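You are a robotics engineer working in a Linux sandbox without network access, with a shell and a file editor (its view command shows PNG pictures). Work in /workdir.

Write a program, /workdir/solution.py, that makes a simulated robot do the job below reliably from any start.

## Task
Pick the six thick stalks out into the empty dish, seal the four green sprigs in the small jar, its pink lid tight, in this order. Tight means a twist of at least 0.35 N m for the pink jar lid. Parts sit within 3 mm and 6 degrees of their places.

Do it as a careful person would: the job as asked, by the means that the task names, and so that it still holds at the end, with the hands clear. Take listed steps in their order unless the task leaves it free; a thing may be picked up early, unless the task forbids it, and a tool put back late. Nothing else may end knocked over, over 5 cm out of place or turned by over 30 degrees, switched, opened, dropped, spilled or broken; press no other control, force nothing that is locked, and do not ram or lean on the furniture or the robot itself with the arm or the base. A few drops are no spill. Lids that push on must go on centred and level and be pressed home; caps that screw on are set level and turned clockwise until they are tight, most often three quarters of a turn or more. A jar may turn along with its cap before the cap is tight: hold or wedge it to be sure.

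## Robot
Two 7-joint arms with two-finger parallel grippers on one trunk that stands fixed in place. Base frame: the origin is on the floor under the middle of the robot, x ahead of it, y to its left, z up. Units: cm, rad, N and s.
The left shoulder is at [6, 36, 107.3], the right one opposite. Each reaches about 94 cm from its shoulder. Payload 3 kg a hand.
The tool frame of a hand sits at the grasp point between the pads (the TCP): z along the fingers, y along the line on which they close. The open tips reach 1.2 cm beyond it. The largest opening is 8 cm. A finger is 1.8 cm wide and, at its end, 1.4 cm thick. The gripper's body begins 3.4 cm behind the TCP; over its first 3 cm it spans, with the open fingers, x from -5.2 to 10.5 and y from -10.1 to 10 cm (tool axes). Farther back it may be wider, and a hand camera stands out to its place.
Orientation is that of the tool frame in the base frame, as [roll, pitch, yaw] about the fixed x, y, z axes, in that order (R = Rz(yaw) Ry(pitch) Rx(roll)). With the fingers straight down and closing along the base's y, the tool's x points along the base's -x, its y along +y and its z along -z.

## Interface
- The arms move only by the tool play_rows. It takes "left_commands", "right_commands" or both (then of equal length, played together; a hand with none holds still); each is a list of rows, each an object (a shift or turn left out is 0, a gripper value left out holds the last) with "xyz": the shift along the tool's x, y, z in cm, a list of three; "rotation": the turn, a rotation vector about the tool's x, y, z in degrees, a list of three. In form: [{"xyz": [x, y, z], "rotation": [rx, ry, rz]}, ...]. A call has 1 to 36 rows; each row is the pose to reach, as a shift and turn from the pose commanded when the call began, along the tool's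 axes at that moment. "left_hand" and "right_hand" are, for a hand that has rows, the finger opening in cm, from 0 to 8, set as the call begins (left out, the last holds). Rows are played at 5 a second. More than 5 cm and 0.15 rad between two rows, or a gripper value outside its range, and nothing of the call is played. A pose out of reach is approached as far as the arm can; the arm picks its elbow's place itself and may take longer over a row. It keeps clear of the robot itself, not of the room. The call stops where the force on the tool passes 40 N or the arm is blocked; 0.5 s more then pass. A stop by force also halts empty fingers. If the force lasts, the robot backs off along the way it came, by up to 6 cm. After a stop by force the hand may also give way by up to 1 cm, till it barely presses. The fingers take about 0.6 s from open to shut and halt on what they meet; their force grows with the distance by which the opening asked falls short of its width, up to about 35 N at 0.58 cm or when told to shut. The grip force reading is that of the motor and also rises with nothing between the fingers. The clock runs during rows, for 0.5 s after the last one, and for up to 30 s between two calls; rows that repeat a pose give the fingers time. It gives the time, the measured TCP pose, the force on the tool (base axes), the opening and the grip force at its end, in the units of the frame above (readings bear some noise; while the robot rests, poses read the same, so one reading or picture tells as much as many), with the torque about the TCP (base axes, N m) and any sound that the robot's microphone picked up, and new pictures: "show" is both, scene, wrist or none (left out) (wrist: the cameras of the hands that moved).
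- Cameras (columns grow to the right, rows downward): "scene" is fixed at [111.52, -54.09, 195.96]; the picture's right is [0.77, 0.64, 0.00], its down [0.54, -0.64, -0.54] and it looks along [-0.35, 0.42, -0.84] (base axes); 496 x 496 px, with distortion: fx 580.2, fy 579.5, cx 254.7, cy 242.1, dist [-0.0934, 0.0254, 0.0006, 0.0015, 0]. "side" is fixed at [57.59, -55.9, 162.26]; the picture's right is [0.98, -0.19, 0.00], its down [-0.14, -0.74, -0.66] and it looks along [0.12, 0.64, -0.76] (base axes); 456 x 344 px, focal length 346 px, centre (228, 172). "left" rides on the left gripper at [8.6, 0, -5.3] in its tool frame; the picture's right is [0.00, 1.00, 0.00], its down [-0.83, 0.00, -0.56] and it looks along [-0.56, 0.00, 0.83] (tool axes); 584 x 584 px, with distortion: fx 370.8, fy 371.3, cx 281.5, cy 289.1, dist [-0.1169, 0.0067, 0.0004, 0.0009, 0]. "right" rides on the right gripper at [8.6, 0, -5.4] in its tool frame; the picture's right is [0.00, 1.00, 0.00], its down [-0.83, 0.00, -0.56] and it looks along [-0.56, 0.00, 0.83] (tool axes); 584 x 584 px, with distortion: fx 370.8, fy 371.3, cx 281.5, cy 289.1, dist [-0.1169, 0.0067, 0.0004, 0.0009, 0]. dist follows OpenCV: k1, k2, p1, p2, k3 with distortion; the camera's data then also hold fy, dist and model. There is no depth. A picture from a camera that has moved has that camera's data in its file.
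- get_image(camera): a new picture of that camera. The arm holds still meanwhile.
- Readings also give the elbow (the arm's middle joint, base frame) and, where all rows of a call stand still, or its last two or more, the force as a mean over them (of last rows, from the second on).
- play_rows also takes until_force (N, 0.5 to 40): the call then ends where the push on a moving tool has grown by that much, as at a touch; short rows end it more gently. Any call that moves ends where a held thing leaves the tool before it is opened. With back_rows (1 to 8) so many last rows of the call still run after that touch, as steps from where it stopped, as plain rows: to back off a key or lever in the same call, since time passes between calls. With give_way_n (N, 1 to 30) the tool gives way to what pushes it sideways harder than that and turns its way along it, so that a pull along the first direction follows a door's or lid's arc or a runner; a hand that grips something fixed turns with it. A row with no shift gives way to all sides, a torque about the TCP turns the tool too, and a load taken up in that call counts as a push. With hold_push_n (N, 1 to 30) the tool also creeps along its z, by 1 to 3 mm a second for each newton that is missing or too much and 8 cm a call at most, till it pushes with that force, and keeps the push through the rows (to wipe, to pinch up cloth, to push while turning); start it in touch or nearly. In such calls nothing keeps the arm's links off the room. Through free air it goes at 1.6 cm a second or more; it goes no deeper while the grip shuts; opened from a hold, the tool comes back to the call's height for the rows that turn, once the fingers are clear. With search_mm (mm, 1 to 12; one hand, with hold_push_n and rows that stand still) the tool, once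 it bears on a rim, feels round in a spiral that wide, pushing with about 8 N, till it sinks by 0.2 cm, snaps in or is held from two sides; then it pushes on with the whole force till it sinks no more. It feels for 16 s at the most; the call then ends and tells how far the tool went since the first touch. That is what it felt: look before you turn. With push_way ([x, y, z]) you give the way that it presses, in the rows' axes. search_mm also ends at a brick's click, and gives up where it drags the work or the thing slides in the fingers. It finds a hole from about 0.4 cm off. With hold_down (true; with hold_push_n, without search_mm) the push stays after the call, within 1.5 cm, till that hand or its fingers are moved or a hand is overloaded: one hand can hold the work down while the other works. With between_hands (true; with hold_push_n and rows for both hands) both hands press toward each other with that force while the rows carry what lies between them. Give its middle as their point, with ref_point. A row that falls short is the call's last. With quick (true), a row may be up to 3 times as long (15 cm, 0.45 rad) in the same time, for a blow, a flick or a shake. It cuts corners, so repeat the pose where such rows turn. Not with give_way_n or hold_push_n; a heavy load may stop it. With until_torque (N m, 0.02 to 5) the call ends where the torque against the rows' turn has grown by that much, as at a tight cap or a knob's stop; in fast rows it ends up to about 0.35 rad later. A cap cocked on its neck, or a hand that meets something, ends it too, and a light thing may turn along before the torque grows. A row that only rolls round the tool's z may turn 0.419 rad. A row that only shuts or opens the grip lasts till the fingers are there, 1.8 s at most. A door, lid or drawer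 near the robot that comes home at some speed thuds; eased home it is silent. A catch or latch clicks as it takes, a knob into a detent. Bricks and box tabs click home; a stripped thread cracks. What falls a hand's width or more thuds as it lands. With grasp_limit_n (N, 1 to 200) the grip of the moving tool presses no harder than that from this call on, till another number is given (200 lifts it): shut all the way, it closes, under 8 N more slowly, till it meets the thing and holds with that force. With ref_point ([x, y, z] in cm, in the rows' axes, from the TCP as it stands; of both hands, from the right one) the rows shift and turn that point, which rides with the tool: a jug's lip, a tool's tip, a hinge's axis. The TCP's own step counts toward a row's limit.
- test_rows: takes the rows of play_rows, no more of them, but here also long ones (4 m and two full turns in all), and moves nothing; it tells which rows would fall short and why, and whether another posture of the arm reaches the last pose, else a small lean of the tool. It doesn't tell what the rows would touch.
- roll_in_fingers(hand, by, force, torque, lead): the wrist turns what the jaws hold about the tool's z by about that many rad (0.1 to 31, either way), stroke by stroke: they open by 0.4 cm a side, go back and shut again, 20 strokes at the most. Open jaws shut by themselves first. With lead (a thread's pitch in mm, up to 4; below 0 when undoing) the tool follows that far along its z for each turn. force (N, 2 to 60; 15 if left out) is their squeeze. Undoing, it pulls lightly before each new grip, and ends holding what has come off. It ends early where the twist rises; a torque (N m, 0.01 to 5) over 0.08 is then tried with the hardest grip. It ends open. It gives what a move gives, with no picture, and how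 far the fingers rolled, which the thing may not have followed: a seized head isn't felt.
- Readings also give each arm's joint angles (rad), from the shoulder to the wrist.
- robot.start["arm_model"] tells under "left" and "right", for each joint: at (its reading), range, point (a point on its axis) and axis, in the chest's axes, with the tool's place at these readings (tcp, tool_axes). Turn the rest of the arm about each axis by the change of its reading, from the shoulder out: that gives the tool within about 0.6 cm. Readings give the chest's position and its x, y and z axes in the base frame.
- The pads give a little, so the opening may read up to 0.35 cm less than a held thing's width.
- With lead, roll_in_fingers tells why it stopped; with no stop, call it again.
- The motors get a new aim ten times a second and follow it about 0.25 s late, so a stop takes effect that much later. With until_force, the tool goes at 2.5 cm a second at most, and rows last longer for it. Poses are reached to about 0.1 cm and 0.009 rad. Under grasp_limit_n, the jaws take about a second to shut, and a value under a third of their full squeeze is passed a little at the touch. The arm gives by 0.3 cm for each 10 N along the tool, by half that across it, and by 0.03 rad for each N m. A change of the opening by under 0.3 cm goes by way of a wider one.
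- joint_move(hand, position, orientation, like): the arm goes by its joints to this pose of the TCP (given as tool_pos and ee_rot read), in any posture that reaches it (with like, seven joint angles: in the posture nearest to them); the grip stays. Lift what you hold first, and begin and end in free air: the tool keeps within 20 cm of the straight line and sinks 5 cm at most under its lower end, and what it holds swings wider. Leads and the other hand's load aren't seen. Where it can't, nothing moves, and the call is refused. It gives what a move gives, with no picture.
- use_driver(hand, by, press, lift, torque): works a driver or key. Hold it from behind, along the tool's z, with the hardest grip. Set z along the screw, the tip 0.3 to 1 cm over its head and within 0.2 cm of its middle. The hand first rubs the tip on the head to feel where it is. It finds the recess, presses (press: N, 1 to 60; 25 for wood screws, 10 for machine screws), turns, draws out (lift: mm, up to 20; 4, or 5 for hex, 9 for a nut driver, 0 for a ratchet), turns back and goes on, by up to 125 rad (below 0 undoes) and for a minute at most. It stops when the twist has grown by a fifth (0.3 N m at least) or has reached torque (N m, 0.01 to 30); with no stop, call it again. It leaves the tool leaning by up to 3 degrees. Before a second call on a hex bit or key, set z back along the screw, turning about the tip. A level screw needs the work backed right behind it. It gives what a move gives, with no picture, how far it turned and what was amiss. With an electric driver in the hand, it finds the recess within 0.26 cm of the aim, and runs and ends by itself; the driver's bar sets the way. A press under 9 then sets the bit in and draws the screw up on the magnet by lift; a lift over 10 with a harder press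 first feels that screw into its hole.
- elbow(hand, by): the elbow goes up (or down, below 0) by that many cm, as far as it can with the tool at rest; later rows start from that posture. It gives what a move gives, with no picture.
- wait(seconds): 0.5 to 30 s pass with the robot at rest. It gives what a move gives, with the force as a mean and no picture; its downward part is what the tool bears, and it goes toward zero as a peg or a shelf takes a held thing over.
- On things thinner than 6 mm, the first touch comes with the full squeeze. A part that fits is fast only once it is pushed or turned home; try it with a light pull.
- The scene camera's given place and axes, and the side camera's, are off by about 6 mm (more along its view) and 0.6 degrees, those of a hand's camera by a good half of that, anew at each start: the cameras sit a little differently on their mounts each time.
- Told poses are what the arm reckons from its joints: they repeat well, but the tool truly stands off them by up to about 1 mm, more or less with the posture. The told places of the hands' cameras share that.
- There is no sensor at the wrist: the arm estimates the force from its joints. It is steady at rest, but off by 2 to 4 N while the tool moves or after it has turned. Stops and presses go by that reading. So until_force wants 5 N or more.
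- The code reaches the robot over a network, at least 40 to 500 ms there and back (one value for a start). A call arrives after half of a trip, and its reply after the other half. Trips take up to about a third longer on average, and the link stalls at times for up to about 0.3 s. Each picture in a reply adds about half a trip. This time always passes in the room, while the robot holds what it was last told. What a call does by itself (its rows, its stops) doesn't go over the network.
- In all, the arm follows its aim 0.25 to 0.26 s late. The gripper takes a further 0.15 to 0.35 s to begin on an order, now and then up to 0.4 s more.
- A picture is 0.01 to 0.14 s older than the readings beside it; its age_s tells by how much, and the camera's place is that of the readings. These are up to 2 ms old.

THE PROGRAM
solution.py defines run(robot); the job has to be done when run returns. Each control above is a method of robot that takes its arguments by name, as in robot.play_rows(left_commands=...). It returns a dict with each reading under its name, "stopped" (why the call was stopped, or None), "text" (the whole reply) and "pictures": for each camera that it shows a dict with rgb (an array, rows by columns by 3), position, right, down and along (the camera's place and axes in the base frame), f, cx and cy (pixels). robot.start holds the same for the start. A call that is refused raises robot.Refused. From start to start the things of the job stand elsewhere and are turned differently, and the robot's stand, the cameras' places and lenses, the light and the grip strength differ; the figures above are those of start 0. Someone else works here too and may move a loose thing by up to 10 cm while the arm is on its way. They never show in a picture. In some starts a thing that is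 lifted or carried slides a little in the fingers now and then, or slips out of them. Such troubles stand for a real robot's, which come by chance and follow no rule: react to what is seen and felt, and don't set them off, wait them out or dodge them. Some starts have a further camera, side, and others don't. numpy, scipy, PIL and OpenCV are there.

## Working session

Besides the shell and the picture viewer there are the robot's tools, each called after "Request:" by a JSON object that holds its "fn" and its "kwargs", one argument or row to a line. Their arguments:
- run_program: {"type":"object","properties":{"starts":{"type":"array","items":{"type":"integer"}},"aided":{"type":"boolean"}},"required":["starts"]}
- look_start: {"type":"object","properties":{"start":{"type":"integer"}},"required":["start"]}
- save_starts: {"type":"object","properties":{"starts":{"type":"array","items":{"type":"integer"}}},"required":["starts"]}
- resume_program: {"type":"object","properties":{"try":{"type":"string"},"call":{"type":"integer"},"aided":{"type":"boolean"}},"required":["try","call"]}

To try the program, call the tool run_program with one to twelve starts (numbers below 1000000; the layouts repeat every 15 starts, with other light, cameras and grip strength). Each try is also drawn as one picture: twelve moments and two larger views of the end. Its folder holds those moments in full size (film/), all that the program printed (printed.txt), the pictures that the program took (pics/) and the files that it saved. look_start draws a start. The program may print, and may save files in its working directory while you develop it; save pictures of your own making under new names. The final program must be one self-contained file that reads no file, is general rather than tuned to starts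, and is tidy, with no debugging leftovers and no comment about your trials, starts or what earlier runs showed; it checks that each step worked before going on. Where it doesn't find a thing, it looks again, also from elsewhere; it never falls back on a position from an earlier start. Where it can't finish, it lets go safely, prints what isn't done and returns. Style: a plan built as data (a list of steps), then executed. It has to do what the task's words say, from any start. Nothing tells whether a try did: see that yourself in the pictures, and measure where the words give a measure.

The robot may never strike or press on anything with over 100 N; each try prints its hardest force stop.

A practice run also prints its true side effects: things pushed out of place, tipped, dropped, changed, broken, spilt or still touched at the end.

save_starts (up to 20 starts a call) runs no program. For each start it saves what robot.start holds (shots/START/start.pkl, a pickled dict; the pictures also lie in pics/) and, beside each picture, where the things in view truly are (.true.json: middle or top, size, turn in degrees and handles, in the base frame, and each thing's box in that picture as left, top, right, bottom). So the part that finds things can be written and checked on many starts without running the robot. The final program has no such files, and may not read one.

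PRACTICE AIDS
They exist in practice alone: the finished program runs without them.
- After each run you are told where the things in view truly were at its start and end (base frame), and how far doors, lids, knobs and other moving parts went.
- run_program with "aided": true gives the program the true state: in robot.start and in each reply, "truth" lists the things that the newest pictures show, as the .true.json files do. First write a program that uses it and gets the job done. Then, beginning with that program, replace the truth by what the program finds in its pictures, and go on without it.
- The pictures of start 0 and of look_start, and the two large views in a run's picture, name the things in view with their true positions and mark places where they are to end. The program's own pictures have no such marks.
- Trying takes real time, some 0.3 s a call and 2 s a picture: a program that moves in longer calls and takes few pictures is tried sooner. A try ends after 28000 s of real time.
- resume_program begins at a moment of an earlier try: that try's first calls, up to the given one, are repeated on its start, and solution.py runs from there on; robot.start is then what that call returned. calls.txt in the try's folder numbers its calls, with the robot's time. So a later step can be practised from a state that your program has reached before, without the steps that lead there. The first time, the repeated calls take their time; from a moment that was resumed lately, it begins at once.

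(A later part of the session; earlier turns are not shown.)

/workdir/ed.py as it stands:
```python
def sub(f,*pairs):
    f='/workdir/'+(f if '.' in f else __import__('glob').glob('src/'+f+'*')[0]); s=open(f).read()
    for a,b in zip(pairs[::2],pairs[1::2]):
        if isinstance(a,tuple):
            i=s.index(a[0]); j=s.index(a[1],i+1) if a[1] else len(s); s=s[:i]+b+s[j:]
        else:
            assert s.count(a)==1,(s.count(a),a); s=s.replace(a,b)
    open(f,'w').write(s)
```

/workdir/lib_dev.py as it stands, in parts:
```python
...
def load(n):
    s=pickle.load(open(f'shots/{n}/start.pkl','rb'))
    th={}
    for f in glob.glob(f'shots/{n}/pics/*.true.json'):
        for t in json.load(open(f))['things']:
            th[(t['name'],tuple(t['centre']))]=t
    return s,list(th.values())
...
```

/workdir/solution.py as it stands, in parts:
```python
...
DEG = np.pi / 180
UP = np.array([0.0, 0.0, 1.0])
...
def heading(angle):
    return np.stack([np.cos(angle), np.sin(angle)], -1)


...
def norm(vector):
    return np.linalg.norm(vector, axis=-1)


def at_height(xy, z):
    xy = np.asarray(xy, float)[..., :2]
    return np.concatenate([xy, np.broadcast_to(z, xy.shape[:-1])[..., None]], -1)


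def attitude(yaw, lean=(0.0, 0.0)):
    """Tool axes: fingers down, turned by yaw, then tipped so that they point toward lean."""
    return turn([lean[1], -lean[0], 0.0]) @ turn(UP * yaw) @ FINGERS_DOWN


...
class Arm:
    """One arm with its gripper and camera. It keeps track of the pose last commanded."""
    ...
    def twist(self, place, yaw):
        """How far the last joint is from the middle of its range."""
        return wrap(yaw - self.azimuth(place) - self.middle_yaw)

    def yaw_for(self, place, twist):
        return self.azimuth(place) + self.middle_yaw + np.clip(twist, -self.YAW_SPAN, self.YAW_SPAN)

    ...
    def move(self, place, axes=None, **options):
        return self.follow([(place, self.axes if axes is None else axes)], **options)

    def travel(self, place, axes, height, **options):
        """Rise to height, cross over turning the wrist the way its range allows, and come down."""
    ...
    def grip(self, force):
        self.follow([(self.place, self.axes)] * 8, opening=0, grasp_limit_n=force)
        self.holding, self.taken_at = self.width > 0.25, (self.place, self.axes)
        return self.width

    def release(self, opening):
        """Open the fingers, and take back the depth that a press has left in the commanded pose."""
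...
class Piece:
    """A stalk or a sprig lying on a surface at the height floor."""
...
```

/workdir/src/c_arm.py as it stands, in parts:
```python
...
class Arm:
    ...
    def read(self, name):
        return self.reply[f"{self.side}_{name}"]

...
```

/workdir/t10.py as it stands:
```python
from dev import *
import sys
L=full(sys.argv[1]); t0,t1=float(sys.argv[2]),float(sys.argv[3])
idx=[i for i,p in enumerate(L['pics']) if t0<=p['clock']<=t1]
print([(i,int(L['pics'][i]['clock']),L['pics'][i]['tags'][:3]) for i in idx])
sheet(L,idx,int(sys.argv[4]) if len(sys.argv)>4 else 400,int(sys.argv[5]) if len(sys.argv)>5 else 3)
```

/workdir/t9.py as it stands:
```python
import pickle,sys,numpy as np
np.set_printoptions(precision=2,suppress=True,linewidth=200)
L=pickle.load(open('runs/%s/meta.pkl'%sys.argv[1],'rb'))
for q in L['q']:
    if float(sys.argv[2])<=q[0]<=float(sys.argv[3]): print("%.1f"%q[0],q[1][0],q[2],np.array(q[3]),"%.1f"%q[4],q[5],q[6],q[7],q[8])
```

```bash
cd /workdir && awk '($1>=660 && $1<=990)' runs/024_start100/log.txt | cut -c1-200; echo; awk '($1>=885 && $1<=975)' runs/024_start86/log.txt | cut -c1-200; echo;  awk '($1>=650 && $1<=860)' runs/024_start97/log.txt | cut -c1-200
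```

```text
 665   touch -0.04
 669   width 2.48
 673 jar [74.9  46.79] 0.37 err [-0.1  -0.11]
 680 jar [74.94 46.83] 0.38 err [-0.06 -0.07]
 680 PIECE 2 sp0.89@76.3,22.8(-0.1,-1.37,-4)
 688 SETBACK no sprig lies there
 700 search [76.33 22.83] 1 sp0.90@77.4,22.8(0.0,-0.27,-3)
 700 PIECE 2 sp0.90@77.4,22.8(0.0,-0.27,-3)
 708   sight sp0.91@77.4,22.8(0.0,-0.26,-6)
 708   plan l sh0.0/0.0 sk0 lean[0. 8.] w2.8 c0.7
 714   sight sp0.89@77.5,23.1(-0.3,-0.21,-2)
 724   touch -0.06
 728   width 1.84
 733   leaves 0.00
 736 jar [74.94 46.79] 0.36 err [-0.06 -0.11]
 743 jar [74.94 46.83] 0.39 err [-0.06 -0.07]
 743 PIECE 3 sp0.87@71.9,7.7(0.0,-0.20,-8)
 752   sight sp0.88@72.0,7.8(-0.1,-0.13,-4)
 752   plan l sh0.0/0.0 sk0 lean[0. 0.] w3.4 c0.2
 759   sight sp0.89@72.0,8.0(-0.3,-0.07,-7)
 769   touch -0.01
 773   width 1.91
 778   leaves 1.65
 786    tray [72.33 15.98] -0.15 0.77
 786   lay [70.11  8.29 78.14] [0. 0.] 1.32
 798 PIECE 3 sp1.00@70.1,8.3(-0.5,1.36,-27)
 806   sight sp0.92@70.1,8.1(-0.0,-0.07,-3)
 806   plan l sh0.0/0.0 sk0 lean[0. 0.] w3.4 c0.2
 815   sight sp0.88@70.4,8.3(-0.3,0.03,-6)
 824   touch -0.03
 829   width 0.00
 829 SETBACK the fingers did not close on a sprig alone
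 843 search [70.11  8.29] 1 sp0.88@71.4,10.2(-0.1,0.18,10)
 843 PIECE 3 sp0.88@71.4,10.2(-0.1,0.18,10)
 851   sight sp0.90@71.5,10.3(0.0,0.13,5)
 851   plan l sh0.0/0.0 sk0 lean[0. 0.] w3.4 c0.2
 858   sight sp0.89@71.6,10.6(0.3,0.08,1)
 867   touch -0.01
 872   width 0.00
 872 SETBACK the fingers did not close on a sprig alone
 886 search [71.41 10.25] 1 sp0.87@73.2,17.5(-0.1,0.12,-12)
 886 PIECE 3 sp0.87@73.2,17.5(-0.1,0.12,-12)
 894   sight sp0.90@73.1,17.5(-0.1,0.02,-3)
 894   plan l sh0.0/0.0 sk15 lean[0. 0.] w3.7 c0.1
 903   sight sp0.90@73.5,17.3(0.3,0.09,0)
 912   touch -0.04
 916   width 2.25
 920   leaves 0.00
 921 STOP left stopped in row 1 (left hand): the held thing left the tool; the commanded pose is now the measured one [78.2  16.   91.81] 1.08
 921 TEXT left heard: thud go look
 921 SETBACK the load slipped out of the fingers
 933 search [78.2 16. ] 1 sp0.89@78.7,15.0(-0.1,0.02,6)
 933 PIECE 3 sp0.89@78.7,15.0(-0.1,0.02,6)
 941    tray [72.27 16.01] -0.10 0.78
 941   sight sp0.88@78.7,14.9(-0.0,-0.00,2)
 941   plan l sh0.0/0.0 sk90 lean[0. 0.] w4.2 c1.7
 948   sight sp0.90@78.5,14.9(0.0,-0.20,-22)
 957   touch -0.03
 961   width 2.88
 964   leaves 0.00
 967 jar [74.94 46.83] 0.39 err [-0.06 -0.07]
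 974 jar [74.94 46.87] 0.38 err [-0.06 -0.03]
 986 search [74.94 46.87] 0 

 887    tray [67.71  6.28] 0.43 0.76
 887   sight sp0.83@60.8,-0.6(0.6,-0.18,1)
 887   plan l sh0.0/0.0 sk0 lean[0. 0.] w3.4 c0.6
 903   sight sp0.82@60.9,-0.8(0.5,-0.06,0)
 913   touch 0.00
 918   width 0.00
 918 SETBACK the fingers did not close on a sprig alone
 939 search [61.34 -0.26] 1 sp0.89@63.1,-0.3(-0.3,-0.02,9)
 939 PIECE 3 sp0.89@63.1,-0.3(-0.3,-0.02,9)
 948   sight sp0.87@63.1,-0.4(-0.2,0.03,8)
 948   plan l sh0.0/0.0 sk0 lean[0. 0.] w3.4 c0.2
 963   sight sp0.84@63.1,-0.1(-0.4,-0.13,8)
 973   touch -0.02

 652   touch -0.17
 656   width 3.04
 660 jar [74.63 29.7 ] 0.30 err [0.03 0.  ]
 667 jar [74.63 29.7 ] 0.33 err [0.03 0.  ]
 667 PIECE 1 sp0.88@59.8,9.1(none)
 677    tray [67.89  5.82] 0.66 0.63
 677 SETBACK no sprig lies there
 688 search [59.77  9.05] 1 sp0.90@52.9,9.2(0.1,0.23,0) sp0.65@69.7,6.7(-0.8,0.02,-47)
 688 PIECE 1 sp0.90@52.9,9.2(0.1,0.23,0)
 696    tray [67.77  5.76] 0.13 0.84
 696   sight sp0.88@52.8,9.3(0.0,0.11,-1)
 696   plan l sh0.0/0.0 sk90 lean[-6.  0.] w4.2 c1.6
 702   sight sp0.89@52.5,9.2(0.1,-0.21,-8)
 711   touch -0.18
 715   width 3.04
 720 jar [74.59 29.62] 0.37 err [-0.01 -0.08]
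 727 jar [74.59 29.58] 0.37 err [-0.01 -0.12]
 727 PIECE 2 sp0.83@59.2,30.8(0.1,0.28,10)
 728 jar [74.63 29.58] 0.36 err [ 0.03 -0.12]
 736   sight sp0.92@59.1,31.0(-0.0,0.09,-3)
 736   plan l sh0.0/0.0 sk0 lean[0. 0.] w3.4 c0.0
 743   sight sp0.91@59.2,31.2(-0.2,0.07,-2)
 752   touch -0.18
 757   width 1.90
 760 jar [74.67 29.7 ] 0.30 err [0.07 0.  ]
 767 jar [74.71 29.7 ] 0.27 err [0.11 0.  ]
 767 PIECE 3 sp0.65@69.6,6.7(-0.9,-0.07,-47)
 779   sight sp0.42@69.6,6.7(-0.8,-0.02,-83)
 779   plan l sh0.0/0.0 sk0 lean[0. 0.] w3.4 c0.2
 789   sight sp0.79@70.2,6.9(-0.3,0.36,27)
 794   touch 1.69
 799   width 0.00
 799 SETBACK the fingers did not close on a sprig alone
 813 search [69.55  6.67] 1 sp0.88@70.9,6.1(0.0,-0.04,-1)
 813 PIECE 3 sp0.88@70.9,6.1(0.0,-0.04,-1)
 821   sight sp0.90@71.0,6.0(0.1,-0.06,1)
 821   plan l sh0.0/0.0 sk0 lean[0. 0.] w3.4 c0.0
 831   sight sp0.89@70.7,6.1(-0.2,-0.02,-2)
 840   touch -0.15
 844   width 1.90
 848   leaves 0.00
 850 jar [74.59 29.58] 0.37 err [-0.01 -0.12]
 857 jar [74.63 29.58] 0.34 err [ 0.03 -0.12]
```

```bash
cd /workdir && python t10.py 024_start100 750 930 300 6 >/dev/null; python t9.py 024_start100 812 832
```

```text
812.0 l [70.14  8.11 90.02] [-0.4   1.08  1.15  1.51 -1.02  1.24 -1.2 ] 10.7 [-0.2, -1.4, 1.8] 3.4 travel go
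815.6 l [70.17  8.19 83.45] [-0.37  1.16  1.08  1.5  -1.09  1.15 -1.18] 10.7 [-1.5, 1.5, -0.6] 3.4 move lower
818.1 l [70.13  8.2  80.09] [-0.34  1.2   1.03  1.49 -1.11  1.11 -1.18] 10.5 [0.2, -1.5, 1.4] 3.4 move lower
824.8 l [70.14  8.23 77.51] [-0.33  1.25  1.01  1.47 -1.14  1.08 -1.17] 10.1 [2.1, -0.6, -1.7] 3.4 move feel_down
825.6 l [70.14  8.22 77.51] [-0.33  1.25  1.01  1.47 -1.14  1.08 -1.17] 10.1 [2.0, -0.4, -1.4] 3.4 move pick
829.8 l [70.14  8.23 77.55] [-0.33  1.25  1.01  1.47 -1.14  1.08 -1.17] 10.1 [1.6, 0.5, -1.9] 0.0 grip pick
831.8 l [70.12  8.21 90.02] [-0.4   1.07  1.14  1.51 -1.01  1.23 -1.21] 10.7 [0.8, 0.9, -1.6] 0.0 move let_go
```

View /workdir/v/a.png

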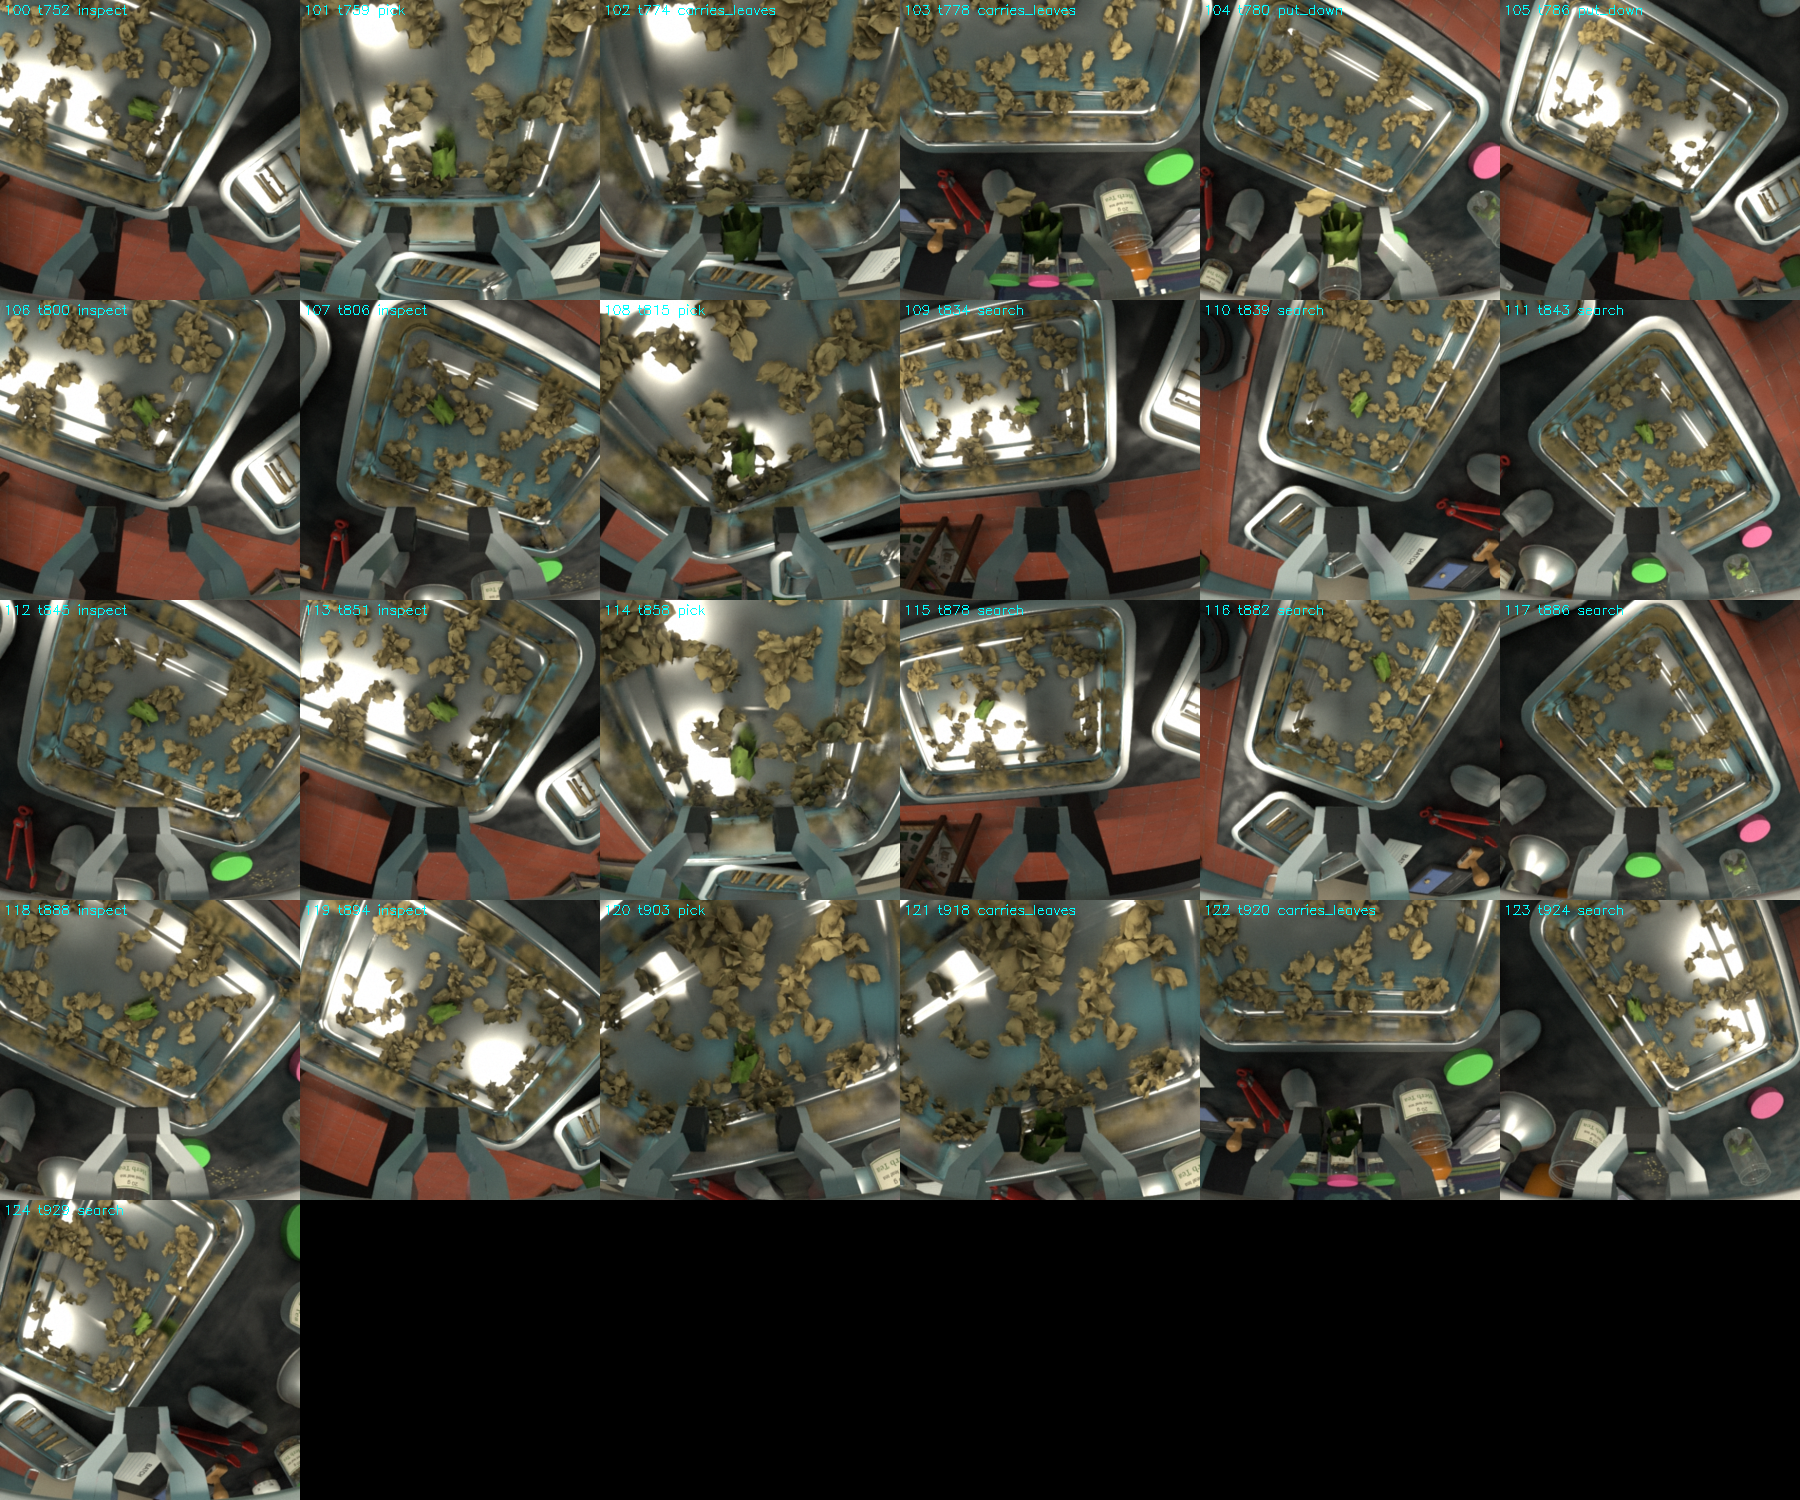

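```bash
cd /workdir && cat exp.py; cat ik.py | head -70; awk '($1>=150 && $1<=300)' runs/024_start104/log.txt | cut -c1-160; python - <<'E'
import json,numpy as np,cv2
c=json.load(open('start0/pics/000_scene.json'));K=np.array([[c['f'],0,c['cx']],[0,c['fy'],c['cy']],[0,0,1]])
R=np.array([c['right'],c['down'],c['along']]).T
for p in[(116,356),(200,276),(400,85),(480,8)]:
    r=R@np.append(cv2.undistortPoints(np.float64([[p]]),K,np.array(c['dist'])).ravel(),1); print(np.round(c['position']+r*(76-c['position'][2])/r[2],1))
E
```

```text
np.set_printoptions(precision=2,suppress=True)
def say(*a): pass
def note_reply(a): pass
def run(robot):
    arm=Arm(robot,"left"); c=np.array([66.3,41.2]) 
    def find(c):
        arm.travel(at_height(c,90),attitude(arm.yaw),84)
        ts=[t for t in robot.get_image(camera="left")["truth"] if t["name"]=="thick stalk"]
        t=min(ts,key=lambda t:norm(c-t["centre"][:2])); return Piece("stalk",np.array(t["centre"][:2]),t["yaw"]*DEG,76.,1,7)
    home=c; p=find(c)
    T=[("p",l,a,d) for d in(.13,.25) for l,a in((0,0),(0,.75),(0,-.75),(6,0),(9,0),(15,0),(15,.5),(-9,0),(-15,0))]+[("r",l,0,-.08) for l in(0,12,24,-12)]
    for kind,lean,aside,depth in T:
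        way=heading(p.yaw+np.pi/2); way=way if way@(home-p.centre)>=0 else -way
        ys=[bearing(way),bearing(-way)]
        y=min(ys,key=lambda y:abs(arm.twist(p.centre,y)))
        axes=attitude(y,-way*lean*DEG)
        if kind=="p": place=at_height(p.centre-way*aside,76.275)-axes@(0,0,1.475)
        else: place=at_height(p.centre-2.1*way-1.2*axes[:2,2],76-(gripper_points(1)@axes[2]).min())
        arm.travel(place+UP*4,axes,84,opening=0 if kind=="p" else 1)
        lv=arm.feel_down(place,.8); s=place+UP*(lv-depth); e=s+at_height(3*way,0)
        arm.follow([(s,axes),(e,axes)],step=.25); f=arm.read("ft_force"); arm.move(e+UP,step=.25)
        q=find(p.centre+2*way); print(kind,lean,aside,depth,"lv %.2f moved %.1f turn %d"%(lv,(q.centre-p.centre)@way,wrap(q.yaw-p.yaw,np.pi)/DEG),f); p=q
from dev import *
S0=pickle.load(open('shots/0/start.pkl','rb'))
class Sim:
    def __init__(s,side):
        m=S0['arm_model'][side]; s.q0=np.array(m['at']); s.q=s.q0.copy(); s.P=np.array(m['point'])+[0,0,107.31]; s.A=np.array(m['axis']); s.A/=norm(s.A)[:,None]; s.R=np.array(m['range']); s.tcp=np.array(m['tcp'])+[0,0,107.31]; s.T=np.array(m['tool_axes']).T
    def fk(s,q):
        R=np.eye(3); t=np.zeros(3); ps=[]; ax=[]
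        for i in range(7):
            p=R@s.P[i]+t; a=R@s.A[i]; ps.append(p); ax.append(a); Q=turn(a*(q[i]-s.q0[i])); R=Q@R; t=Q@(t-p)+p
        x=R@s.tcp+t; s.pts=ps
        return x,R@s.T,np.array([np.r_[np.cross(a,x-p)/100,a] for a,p in zip(ax,ps)]).T
    def to(s,place,axes):
        for _ in range(12):
            x,R,J=s.fk(s.q); e=np.r_[(place-x)/100,Rotation.from_matrix(axes@R.T).as_rotvec()]
            if norm(e)<1e-4: break
            s.q=np.clip(s.q+J.T@np.linalg.solve(J@J.T+1e-4*np.eye(6),e),*s.R.T)
        return norm(e)
class Robot:
    class Refused(Exception): pass
    def __init__(s): s.start=S0; s.sim={k:Sim(k) for k in('left','right')}; s.hist=[]
    def play_rows(s,**k):
        r=dict(S0,stopped=None,text='')
        for side,sim in s.sim.items():
            x,R,_=sim.fk(sim.q)
            for row in k.get(side+'_commands',[]):
                e=sim.to(x+R@row['xyz'],R@turn(np.array(row['rotation'])*DEG)); s.hist.append((side,sim.q.copy(),e))
            x,R,_=sim.fk(sim.q); r[side+'_tool_pos']=x; r[side+'_ee_rot']=Rotation.from_matrix(R).as_euler('xyz'); r[side+'_joint angles']=sim.q.copy()
        return r
import dev; dev.note_reply=lambda a:0
if __name__=='__main__':
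    for meet in [(60,30),(60,25),(62,15),(65,5),(60,0),(50,33),(70,15)]:
      for off in (35,50,65):
        r=Robot(); h=Arm(r,'right'); az=-26*DEG; p=at_height(h.shoulder[:2]+60*heading(az),116); h.travel(p,attitude(az),110)
        m=at_height(meet,95); way=heading(h.azimuth(m)+off*DEG); sw=attitude(bearing(way),way*np.pi/2); w=m-at_height(10*way,0)
        try:
            h.travel(w-at_height(14*way,-4),attitude(bearing(way)),100); r.hist=[]; h.move(w,sw); h.move(m,sw); ok=''
        except Failed as e: ok=e
        Q=np.array([x[1] for x in r.hist]); R=r.sim['right'].R
        print(meet,off,'slack %.1f'%h.slack(m,sw),Q[-1],'margin',np.minimum(Q-R[:,0],R[:,1]-Q).min(0),'j6min %.2f'%Q[:,5].min(),ok)
 156 jar [73.06 29.51] 0.37 err [0.06 0.01]
 164    tray [65.27  5.93] 0.50 0.87
 164   sight st0.98@82.0,16.4(0.0,0.10,-1)
 164   plan l sh-0.8/0.0 sk-30 lean[0. 0.] w2.9 c1.4
 177   sight st0.99@82.1,16.4(-0.0,0.16,-1)
 183   touch 0.06
 188   width 0.00
 188 SETBACK the fingers did not close on a stalk alone
 201 search [82.06 16.39] 1 st0.99@83.3,15.7(-0.2,0.08,1) st0.98@82.1,6.9(0.0,0.01,0) st0.97@78.3,27.8(-0.0,0.00,2)
 201 PIECE 0 st0.99@83.3,15.7(-0.2,0.08,1)
 204 jar [72.98 29.47] 0.33 err [-0.02 -0.03]
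 212   sight st0.99@83.0,15.4(0.2,0.03,1)
 212   plan l sh-2.4/0.0 sk15 lean[0. 0.] w2.1 c1.2
 223   sight st1.00@83.0,15.5(0.1,0.03,1)
 229   touch 0.06
 233   width 0.60
 236 STOP left stopped in row 4 (left hand): the held thing left the tool; the commanded pose is now the measured one [81.43 13.12 89.46] 0.00
 236 SETBACK the load slipped out of the fingers
 249 search [81.43 13.12] 1 st0.98@82.1,6.9(0.0,0.05,0) st0.98@83.8,15.5(-0.2,0.07,0) st0.08@72.9,5.9(none)
 249 PIECE 0 st0.98@82.1,6.9(0.0,0.05,0)
 258    tray [65.17  5.87] 0.33 0.82
 258   sight st0.98@82.2,6.9(-0.0,0.05,0)
 258   plan l sh0.8/0.0 sk-45 lean[12.  0.] w4.1 c3.1
 258 remedy [-2.2  -0.01] [0. 0.] False [0. 0.] 3.08
 258 slide tray [-2.2  -0.01] 0.05
 289   sight st0.99@82.2,6.9(-0.0,0.05,0)
 289   plan l sh0.8/0.0 sk-30 lean[12. -0.] w2.9 c2.3
 297   sight st0.98@82.1,6.8(0.1,0.05,-2)
[ 57.5 -37.   76. ]
[ 58.  -10.2  76. ]
[59.2 77.3 76. ]
[ 59.7 129.8  76. ]
```

```bash
cd /workdir && for s in 97 101 86 104; do echo == $s; grep -E "PIECE|plan|remedy|slide|drag|SETBACK|move jar" runs/024_start$s/log.txt | awk '$1<700' | sed -E 's/ +/ /g; s/\([^)]*\)//' | cut -c1-70 | paste -sd'|' | fold -w 4000; done
```

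```text
== 97
 79 PIECE 0 st0.98@82.9,1.0| 115 plan l sh-2.4/0.0 sk-60 lean[-6. 7.] w5.6 cinf| 115 SETBACK there is no room for the hand at a stalk| 136 PIECE 0 st0.91@82.2,16.6| 147 plan l sh0.0/0.0 sk0 lean[0. 0.] w1.6 c1.4| 186 PIECE 1 st0.90@75.8,-14.9| 203 plan r sh1.6/0.0 sk0 lean[0. 0.] w1.6 c0.5| 242 PIECE 2 st0.89@66.3,41.0| 259 plan l sh0.0/0.0 sk0 lean[0. 0.] w1.6 c0.7| 296 PIECE 3 st0.99@82.9,1.1| 306 plan l sh-2.4/0.0 sk-60 lean[-6. 7.] w5.6 cinf| 306 remedy [-3.2 0. ] [0. 0.] False [0. 0.] 6.26| 306 slide tray [-3.2 0. ] 0.05| 339 plan l sh-2.4/0.0 sk-60 lean[-6. 7.] w5.6 cinf| 339 remedy [-1.2 0. ] [0. 0.] False [0. 0.] 4.49| 339 slide tray [-1.2 0. ] 0.05| 365 plan l sh1.6/0.0 sk15 lean[-18. -3.] w2.1 c3.8| 404 PIECE 4 st0.48@56.1,2.9| 419 slide tray [ 4.4 -0.01] 0.03| 447 plan l sh-2.4/0.0 sk-60 lean[-6. 7.] w5.6 cinf| 447 remedy [0. 0.] [0. 0.] False [ 2.5 -0.02] 1.93| 475 drag [ 2.5 -0.02] 0 0.26 -0.17| 498 plan r sh-2.4/0.0 sk0 lean[0. 0.] w1.6 c0.5| 537 SETBACK the load slipped out of the fingers| 552 PIECE 5 st0.34@63.8,-2.6| 563 plan r sh-0.8/0.0 sk0 lean[0. 0.] w1.6 c1.4| 618 PIECE 0 sp0.89@58.4,23.4| 634 plan l sh0.0/0.0 sk90 lean[0. 0.] w4.2 c1.7| 667 PIECE 1 sp0.88@59.8,9.1| 677 SETBACK no sprig lies there| 688 PIECE 1 sp0.90@52.9,9.2| 696 plan l sh0.0/0.0 sk90 lean[-6. 0.] w4.2 c1.6
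== 101
 87 PIECE 0 st0.99@67.5,-13.1| 125 plan r sh0.0/0.0 sk0 lean[0. 7.] w1.1 c2.1| 148 SETBACK stopped in row 1 : the force on the tool passed its limit| 162 PIECE 0 st0.92@82.8,5.4| 181 plan l sh0.0/0.0 sk90 lean[-12. -2.] w8.0 c4.6| 181 remedy [-1.2 0. ] [0. 0.] False [0. 0.] 4.54| 181 slide tray [-1.2 0. ] 0.05| 213 plan l sh0.0/0.0 sk90 lean[12. -0.] w7.9 c4.1| 260 PIECE 1 st0.85@64.8,4.7| 264 slide tray [1.2 0. ] 0.03| 287 plan r sh-2.4/0.0 sk0 lean[ 6. -0.] w1.6 c1.0| 342 PIECE 2 st0.59@74.3,11.4| 361 plan l sh-2.4/0.0 sk-60 lean[-6. 7.] w5.6 cinf| 361 remedy [0. 0.] [0. 0.] False [-5. -0.04] 2.69| 387 drag [-5. -0.04] 0 0.59 0.05| 401 plan r sh0.8/0.0 sk0 lean[-6. 0.] w1.6 c0.8| 454 PIECE 3 st0.58@66.3,14.8| 473 plan r sh-1.6/0.0 sk15 lean[-6. 0.] w2.1 c1.1| 527 PIECE 4 st0.95@67.6,-13.1| 537 plan r sh0.0/0.0 sk0 lean[0. 7.] w1.1 c2.1| 537 remedy [0. 1.2] [0. 0.] False [0. 0.] 0.92| 537 slide tray [0. 1.2] 0.00| 575 plan r sh0.0/0.0 sk0 lean[0. 0.] w1.6 c0.3| 615 PIECE 5 st0.27@73.7,-2.0| 625 slide tray [-0.01 -1.2 ] 0.00| 658 plan r sh-1.6/0.0 sk0 lean[0. 0.] w1.6 c1.3
== 86
 86 PIECE 0 st0.98@67.6,-12.8| 111 plan r sh0.0/0.0 sk0 lean[0. 7.] w1.1 c2.1| 149 PIECE 1 st0.91@82.8,5.5| 165 plan l sh0.0/0.0 sk90 lean[-12. -2.] w7.9 c4.5| 165 remedy [-1.2 -0. ] [0. 0.] False [0. 0.] 4.53| 165 slide tray [-1.2 -0. ] 0.05| 196 plan l sh0.0/0.0 sk90 lean[-12. 0.] w7.9 c3.9| 246 PIECE 2 st0.84@65.0,4.7| 250 slide tray [1.2 0. ] 0.03| 269 plan r sh-2.4/0.0 sk0 lean[6. 0.] w1.6 c1.0| 324 PIECE 3 st0.62@74.4,11.5| 354 plan l sh-2.4/0.0 sk-60 lean[-6. 7.] w5.6 cinf| 354 remedy [0. 0.] [0. 0.] False [-5. -0.03] 2.69| 375 drag [-5. -0.03] 0 0.59 -0.01| 389 plan r sh0.0/0.0 sk0 lean[-12. 0.] w1.6 c0.9| 442 PIECE 4 st0.59@66.6,14.7| 461 plan r sh0.0/0.0 sk0 lean[-6. -0.] w1.6 c1.5|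 514 PIECE 5 st0.41@73.1,-0.8| 527 plan r sh0.8/0.0 sk0 lean[0. 0.] w1.6 c1.1| 574 PIECE 5 st1.00@65.5,5.0| 592 plan r sh0.0/0.0 sk0 lean[0. 0.] w1.6 c0.8| 661 PIECE 0 sp0.88@53.7,3.7| 676 plan l sh0.0/0.0 sk0 lean[0. 0.] w3.4 c0.2
== 104
 90 PIECE 0 st0.97@82.1,16.4| 127 plan l sh0.0/0.0 sk90 lean[0. 0.] w8.0 c3.7| 127 remedy [-2.2 -0. ] [0. 0.] False [0. 0.] 2.12| 127 slide tray [-2.2 -0. ] 0.05| 164 plan l sh-0.8/0.0 sk-30 lean[0. 0.] w2.9 c1.4| 188 SETBACK the fingers did not close on a stalk alone| 201 PIECE 0 st0.99@83.3,15.7| 212 plan l sh-2.4/0.0 sk15 lean[0. 0.] w2.1 c1.2| 236 SETBACK the load slipped out of the fingers| 249 PIECE 0 st0.98@82.1,6.9| 258 plan l sh0.8/0.0 sk-45 lean[12. 0.] w4.1 c3.1| 258 remedy [-2.2 -0.01] [0. 0.] False [0. 0.] 3.08| 258 slide tray [-2.2 -0.01] 0.05| 289 plan l sh0.8/0.0 sk-30 lean[12. -0.] w2.9 c2.3| 328 PIECE 1 st0.97@78.3,27.8| 341 plan l sh2.4/0.0 sk0 lean[12. -7.] w1.6 c3.8| 341 remedy [0. 0.] [0. 0.] True [0. 0.] 1.93| 348 move jar [72.98 29.51] [69.33 49.39]| 385 plan l sh-1.6/0.0 sk0 lean[0. 0.] w1.6 c0.5| 427 PIECE 2 st0.93@66.1,38.2| 430 slide tray [4.4 0.03] 0.03| 456 plan l sh0.8/0.0 sk0 lean[0. 0.] w1.6 c0.4| 503 PIECE 3 st0.87@80.5,-2.3| 521 plan l sh-2.4/0.0 sk-60 lean[-6. 7.] w5.6 cinf| 521 remedy [-3.2 -0. ] [0. 0.] False [0. 0.] 3.04| 521 slide tray [-3.2 -0. ] 0.07| 553 plan r sh1.6/0.0 sk-30 lean[-12. 3.] w2.9 c2.2| 592 PIECE 4 st0.84@63.0,4.9| 601 slide tray [ 3.2 -0.01] 0.03| 621 plan r sh-2.4/0.0 sk0 lean[6. 0.] w1.6 c1.1| 676 PIECE 5 st0.98@83.8,15.5| 691 plan l sh0.0/0.0 sk-45 lean[-12. 0.] w4.1 c2.8| 691 remedy [-3.2 0.02] [0. 0.] False [0. 0.] 2.85| 691 slide tray [-3.2 0.02] 0.05
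```

```bash
cd /workdir
cat > exp.py <<'E'

np.set_printoptions(precision=2,suppress=True)
def say(*a): pass
def note_reply(a): pass
def run(robot):
    arm=Arm(robot,"right"); home=np.array([74.,-23.3]); c=np.array([60.6,-12.0])
    def find(c):
        arm.travel(at_height(c,88),attitude(arm.yaw),84)
        for _ in range(3):
            ts=[t for t in robot.get_image(camera="right")["truth"] if t["name"]=="green sprig"]
            if ts: break
            arm.move(arm.place+4*UP)
        t=min(ts,key=lambda t:norm(c-t["centre"][:2])); return Piece("sprig",np.array(t["centre"][:2]),t["yaw"]*DEG,76.,1,3.1)
    def take(p,skew,dx,dy,force,z,op=None):
        y=min([p.yaw+skew*DEG,p.yaw+skew*DEG+np.pi],key=lambda y:abs(arm.twist(p.centre,y))); axes=attitude(y)
        e=heading(p.yaw+skew*DEG); place=at_height(p.centre+dx*e+dy*np.array([-e[1],e[0]]),z)
        arm.travel(place+2.5*UP,axes,83,opening=op or (4.2 if skew>60 else 3.4+1.2*np.sin(skew*DEG)))
        arm.move(place,step=.45,until_force=9); w=arm.grip(force)
        if arm.holding:
            try:
                arm.travel(at_height(home,77.65),attitude(arm.yaw_for(home,0)),83); w=(w,arm.width); arm.release(arm.width+1)
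            except Failed: w=(w,-1)
        return w
    p=find(c); print(take(p,0,0,0,10,77.3,3.0)); p=find(home)
    for skew in (45,30,75,0,15):
      for force in (10,5):
        out=[]
        for dx,dy in ((0,0),(0,.35),(.35,0),(-.35,.2),(.35,.2),(.7,0)):
            w=take(p,skew,dx,dy,force,77.57); q=find(home)
            if isinstance(w,tuple) and w[1]>0: out.append("%.2f"%w[1])
            else:
                out.append("X%.1f"%norm(q.centre-p.centre))
                if norm(q.centre-home)>2: take(q,0,0,0,5,77.57,2.6); q=find(home)
            p=q
        print(skew,force,*out)
E
cat src/[a-f]*.py exp.py > solution.py
```

```text
(no output)
```

Request:
{"fn": "run_program", "kwargs": {
  "starts": [0],
  "aided": true
}}

```text
start 0: the program crashed; ended at 68 s after 37 calls; force stops 0; side effects: sprig is still touched; picture: runs/025_start0/film.png
truly, at the start (base frame, cm): empty steel dish middle [75.3, -23.3, 77.5], turned -89.0 degrees; thick stalk middle [74.1, 11.9, 76.6], turned 74.0 degrees; thick stalk middle [78.0, -12.1, 76.3], turned 4.0 degrees; thick stalk middle [76.3, 1.7, 76.6], turned -40.0 degrees; thick stalk middle [67.3, -1.8, 76.6], turned -82.0 degrees; thick stalk middle [59.1, 4.5, 76.3], turned 91.0 degrees; thick stalk middle [67.5, 13.2, 76.6], turned -54.0 degrees; sample jar middle [78.9, 33.8, 80.4], turned 0.0 degrees; green sprig middle [74.6, 26.0, 76.9], turned 98.0 degrees; green sprig middle [69.2, 40.3, 76.9], turned 121.0 degrees; green sprig middle [84.8, -9.1, 76.9], turned 97.0 degrees; green sprig middle [60.6, -12.0, 76.9], turned -14.0 degrees; pink jar lid middle [64.7, 29.5, 76.8], turned -74.0 degrees; picking tray middle [72.5, 6.0, 78.2], turned 0.0 degrees
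truly, at the end (base frame, cm): empty steel dish middle [75.3, -23.3, 77.5], turned -89.0 degrees; thick stalk middle [74.2, 12.1, 76.6], turned 75.0 degrees; thick stalk middle [78.0, -12.1, 76.3], turned 4.0 degrees; thick stalk middle [76.5, 1.9, 76.6], turned -41.0 degrees; thick stalk middle [67.4, -1.6, 76.6], turned -82.0 degrees; thick stalk middle [59.1, 4.5, 76.3], turned 91.0 degrees; thick stalk middle [67.6, 13.4, 76.6], turned -54.0 degrees; sample jar middle [78.9, 33.8, 80.4], turned 0.0 degrees; green sprig middle [74.6, 26.0, 76.9], turned 98.0 degrees; green sprig middle [69.2, 40.3, 76.9], turned 121.0 degrees; green sprig middle [84.8, -9.1, 76.9], turned 97.0 degrees; green sprig middle [74.5, -23.3, 77.3], turned 97.0 degrees; pink jar lid middle [64.7, 29.5, 76.8], turned -74.0 degrees; batch card middle [93.5, -25.0, 76.1], turned -87.0 degrees; picking tray middle [72.6, 6.2, 78.2], turned 0.0 degrees; tongs middle [101.6, -8.4, 77.5], turned 2.0 degrees
0.0
Traceback (most recent call last):
  File "solution.py", line 1041, in run
    w=take(p,skew,dx,dy,force,77.57); q=find(home)
  File "solution.py", line 1030, in take
    arm.move(place,step=.45,until_force=9); w=arm.grip(force)
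                                              ~~~~~~~~^^^^^^^
  File "solution.py", line 456, in grip
    self.follow([(self.place, self.axes)] * 8, opening=0, grasp_limit_n=force)
    ~~~~~~~~~~~^^^^^^^^^^^^^^^^^^^^^^^^^^^^^^^^^^^^^^^^^^^^^^^^^^^^^^^^^^^^^^^
  File "solution.py", line 394, in follow
    raise Failed(stopped)
<run_path>.Failed: stopped in row 1 (right hand): the held thing left the tool; the commanded pose is now the measured one
```

```bash
cd /workdir && python - <<'E'
from ed import sub
sub('exp.py',"print(take(p,0,0,0,10,77.3,3.0))","print(take(p,90,0,0,10,77.6))","arm.move(place,step=.45,until_force=9); w=arm.grip(force)","""arm.move(place,step=.45,until_force=9)
        try: w=arm.grip(force)
        except Failed: arm.holding=False; return 0""")
E
cat src/[a-f]*.py exp.py > solution.py
```

```text
(no output)
```

Request:
{"fn": "run_program", "kwargs": {
  "starts": [0],
  "aided": true
}}

```text
start 0: the program ran to its end; ended at 816 s after 447 calls; force stops 0; side effects: none; picture: runs/026_start0/film.png
truly, at the start (base frame, cm): empty steel dish middle [75.3, -23.3, 77.5], turned -89.0 degrees; thick stalk middle [74.1, 11.9, 76.6], turned 74.0 degrees; thick stalk middle [78.0, -12.1, 76.3], turned 4.0 degrees; thick stalk middle [76.3, 1.7, 76.6], turned -40.0 degrees; thick stalk middle [67.3, -1.8, 76.6], turned -82.0 degrees; thick stalk middle [59.1, 4.5, 76.3], turned 91.0 degrees; thick stalk middle [67.5, 13.2, 76.6], turned -54.0 degrees; sample jar middle [78.9, 33.8, 80.4], turned 0.0 degrees; green sprig middle [74.6, 26.0, 76.9], turned 98.0 degrees; green sprig middle [69.2, 40.3, 76.9], turned 121.0 degrees; green sprig middle [84.8, -9.1, 76.9], turned 97.0 degrees; green sprig middle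 [60.6, -12.0, 76.9], turned -14.0 degrees; pink jar lid middle [64.7, 29.5, 76.8], turned -74.0 degrees; picking tray middle [72.5, 6.0, 78.2], turned 0.0 degrees
truly, at the end (base frame, cm): empty steel dish middle [75.7, -23.1, 77.5], turned -89.0 degrees; thick stalk middle [74.1, 11.9, 76.6], turned 74.0 degrees; thick stalk middle [78.0, -12.1, 76.3], turned 4.0 degrees; thick stalk middle [76.3, 1.7, 76.6], turned -40.0 degrees; thick stalk middle [67.3, -1.8, 76.6], turned -82.0 degrees; thick stalk middle [59.1, 4.5, 76.3], turned 91.0 degrees; thick stalk middle [67.5, 13.2, 76.6], turned -54.0 degrees; sample jar middle [78.9, 33.8, 80.4], turned 0.0 degrees; green sprig middle [74.6, 26.0, 76.9], turned 98.0 degrees; green sprig middle [69.2, 40.3, 76.9], turned 121.0 degrees; green sprig middle [84.8, -9.1, 76.9], turned 97.0 degrees; green sprig middle [73.9, -23.4, 77.3], turned -124.0 degrees; pink jar lid middle [64.7, 29.5, 76.8], turned -74.0 degrees; batch card middle [93.5, -25.0, 76.1], turned -87.0 degrees; picking tray middle [72.5, 6.0, 78.2], turned 0.0 degrees; tongs middle [101.6, -8.4, 77.5], turned 2.0 degrees
(3.04, 3.04)
45 10 1.94 1.90 2.62 2.55 2.55 2.58
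45 5 1.94 1.94 X2.9 2.47 2.51 X3.3
30 10 2.39 2.39 2.39 2.39 2.43 1.94
30 5 2.43 2.43 2.43 2.39 2.43 X4.7
75 10 3.08 3.08 3.08 3.08 3.08 3.08
75 5 3.12 3.12 3.12 3.12 X0.7 3.12
0 10 1.86 1.86 1.90 1.90 1.90 1.86
0 5 1.90 1.90 1.90 1.90 1.94 1.90
15 10 2.20 1.90 1.90 1.90 1.90 1.98
15 5 2.20 1.86 1.94 1.98 1.86 X3.5
```

```bash
cd /workdir && cat > t17.py <<'E'
import glob,re,sys,pickle,numpy as np
np.set_printoptions(precision=1,suppress=True)
for f in sorted(sum([glob.glob('runs/%s*/log.txt'%p) for p in sys.argv[1:]],[])):
    lines=open(f).read().split('\n')
    for i,l in enumerate(lines):
        if 'SETBACK' in l and ('slipped' in l or 'left the' in l):
            pc=[x for x in lines[:i] if 'sight' in x][-1].split()[2]; w=[x for x in lines[:i] if 'width' in x][-1].split()[0]
            Q=pickle.load(open(f[:-7]+'meta.pkl','rb'))['q']; t=int(l[:4]); q=[q for q in Q if q[0]<t+1 and q[8]!='let_go'][-1]
            s=[x for x in lines[i:] if 'search' in x][0]
            print(f[5:-8],pc.split('(')[0],'dt',t-int(w),'at',q[2],q[7],q[8],re.sub(r'\([^)]*\)','',s)[5:110])
E
python t17.py 018 02
```

```text
018_start68 st0.98@80.4,-5.3 dt 10 at [ 61.  -26.7  81.1] move lower search [ 60.98 -26.66] 0 
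022_start78 st0.98@54.4,5.2 dt 3 at [57.5 -3.5 92.9] travel go search [57.49 -3.5 ] 2 st1.00@55.3,-2.9 st0.44@67.8,0.4 st0.19@67.5,-0.1 st0.16@67.6,1.0
022_start78 st0.84@73.2,13.2 dt 3 at [72.5 15.2 90.1] travel go search [72.5  15.21] 1 st0.72@72.0,11.9 st0.35@72.9,20.7 st0.26@73.6,20.4 st0.14@72.6,13.1 st0.10@64.0,19
022_start86 st0.86@66.3,5.0 dt 4 at [68.4  3.6 90.3] travel go search [68.42  3.61] 1 st0.81@74.9,11.1 st0.72@66.4,15.0 st0.65@70.1,4.1 st0.42@73.3,-2.4 st0.24@74.9,8.3
022_start86 st0.65@66.2,15.0 dt 4 at [67.4 16.1 90. ] travel go search [82.31  6.18] 1 st0.97@82.2,7.0 st0.09@73.3,2.7
022_start87 st0.87@71.0,-3.4 dt 8 at [ 72.8 -10.7  94.8] travel go search [ 72.83 -10.68] 1 st0.78@72.4,-5.0 st0.08@72.4,-5.6
022_start89 st0.96@81.9,16.3 dt 9 at [ 64.5 -19.1  94.9] travel go search [ 64.4  -19.17] 0 
024_start100 sp0.90@73.5,17.3 dt 5 at [78.2 16.  91.8] travel go search [78.2 16. ] 1 sp0.89@78.7,15.0
024_start104 st1.00@83.0,15.5 dt 3 at [81.4 13.1 89.5] travel go search [81.43 13.12] 1 st0.98@82.1,6.9 st0.98@83.8,15.5 st0.08@72.9,5.9
024_start90 st0.64@67.4,13.5 dt 107 at [67.6 13.4 78.3] grip pick search [67.59 13.34] 1 st0.83@74.2,12.0 st0.72@67.2,13.9 st0.26@67.2,15.4 st0.16@73.7,8.1 st0.12@65.0,10.
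024_start95 st0.97@79.4,28.5 dt 10 at [ 67.1 -19.4  94. ] travel go search [ 67.06 -19.43] 0 
024_start97 st0.75@62.7,3.0 dt 9 at [ 71.2 -25.4  97.2] travel go search [ 71.27 -25.37] 0 
```

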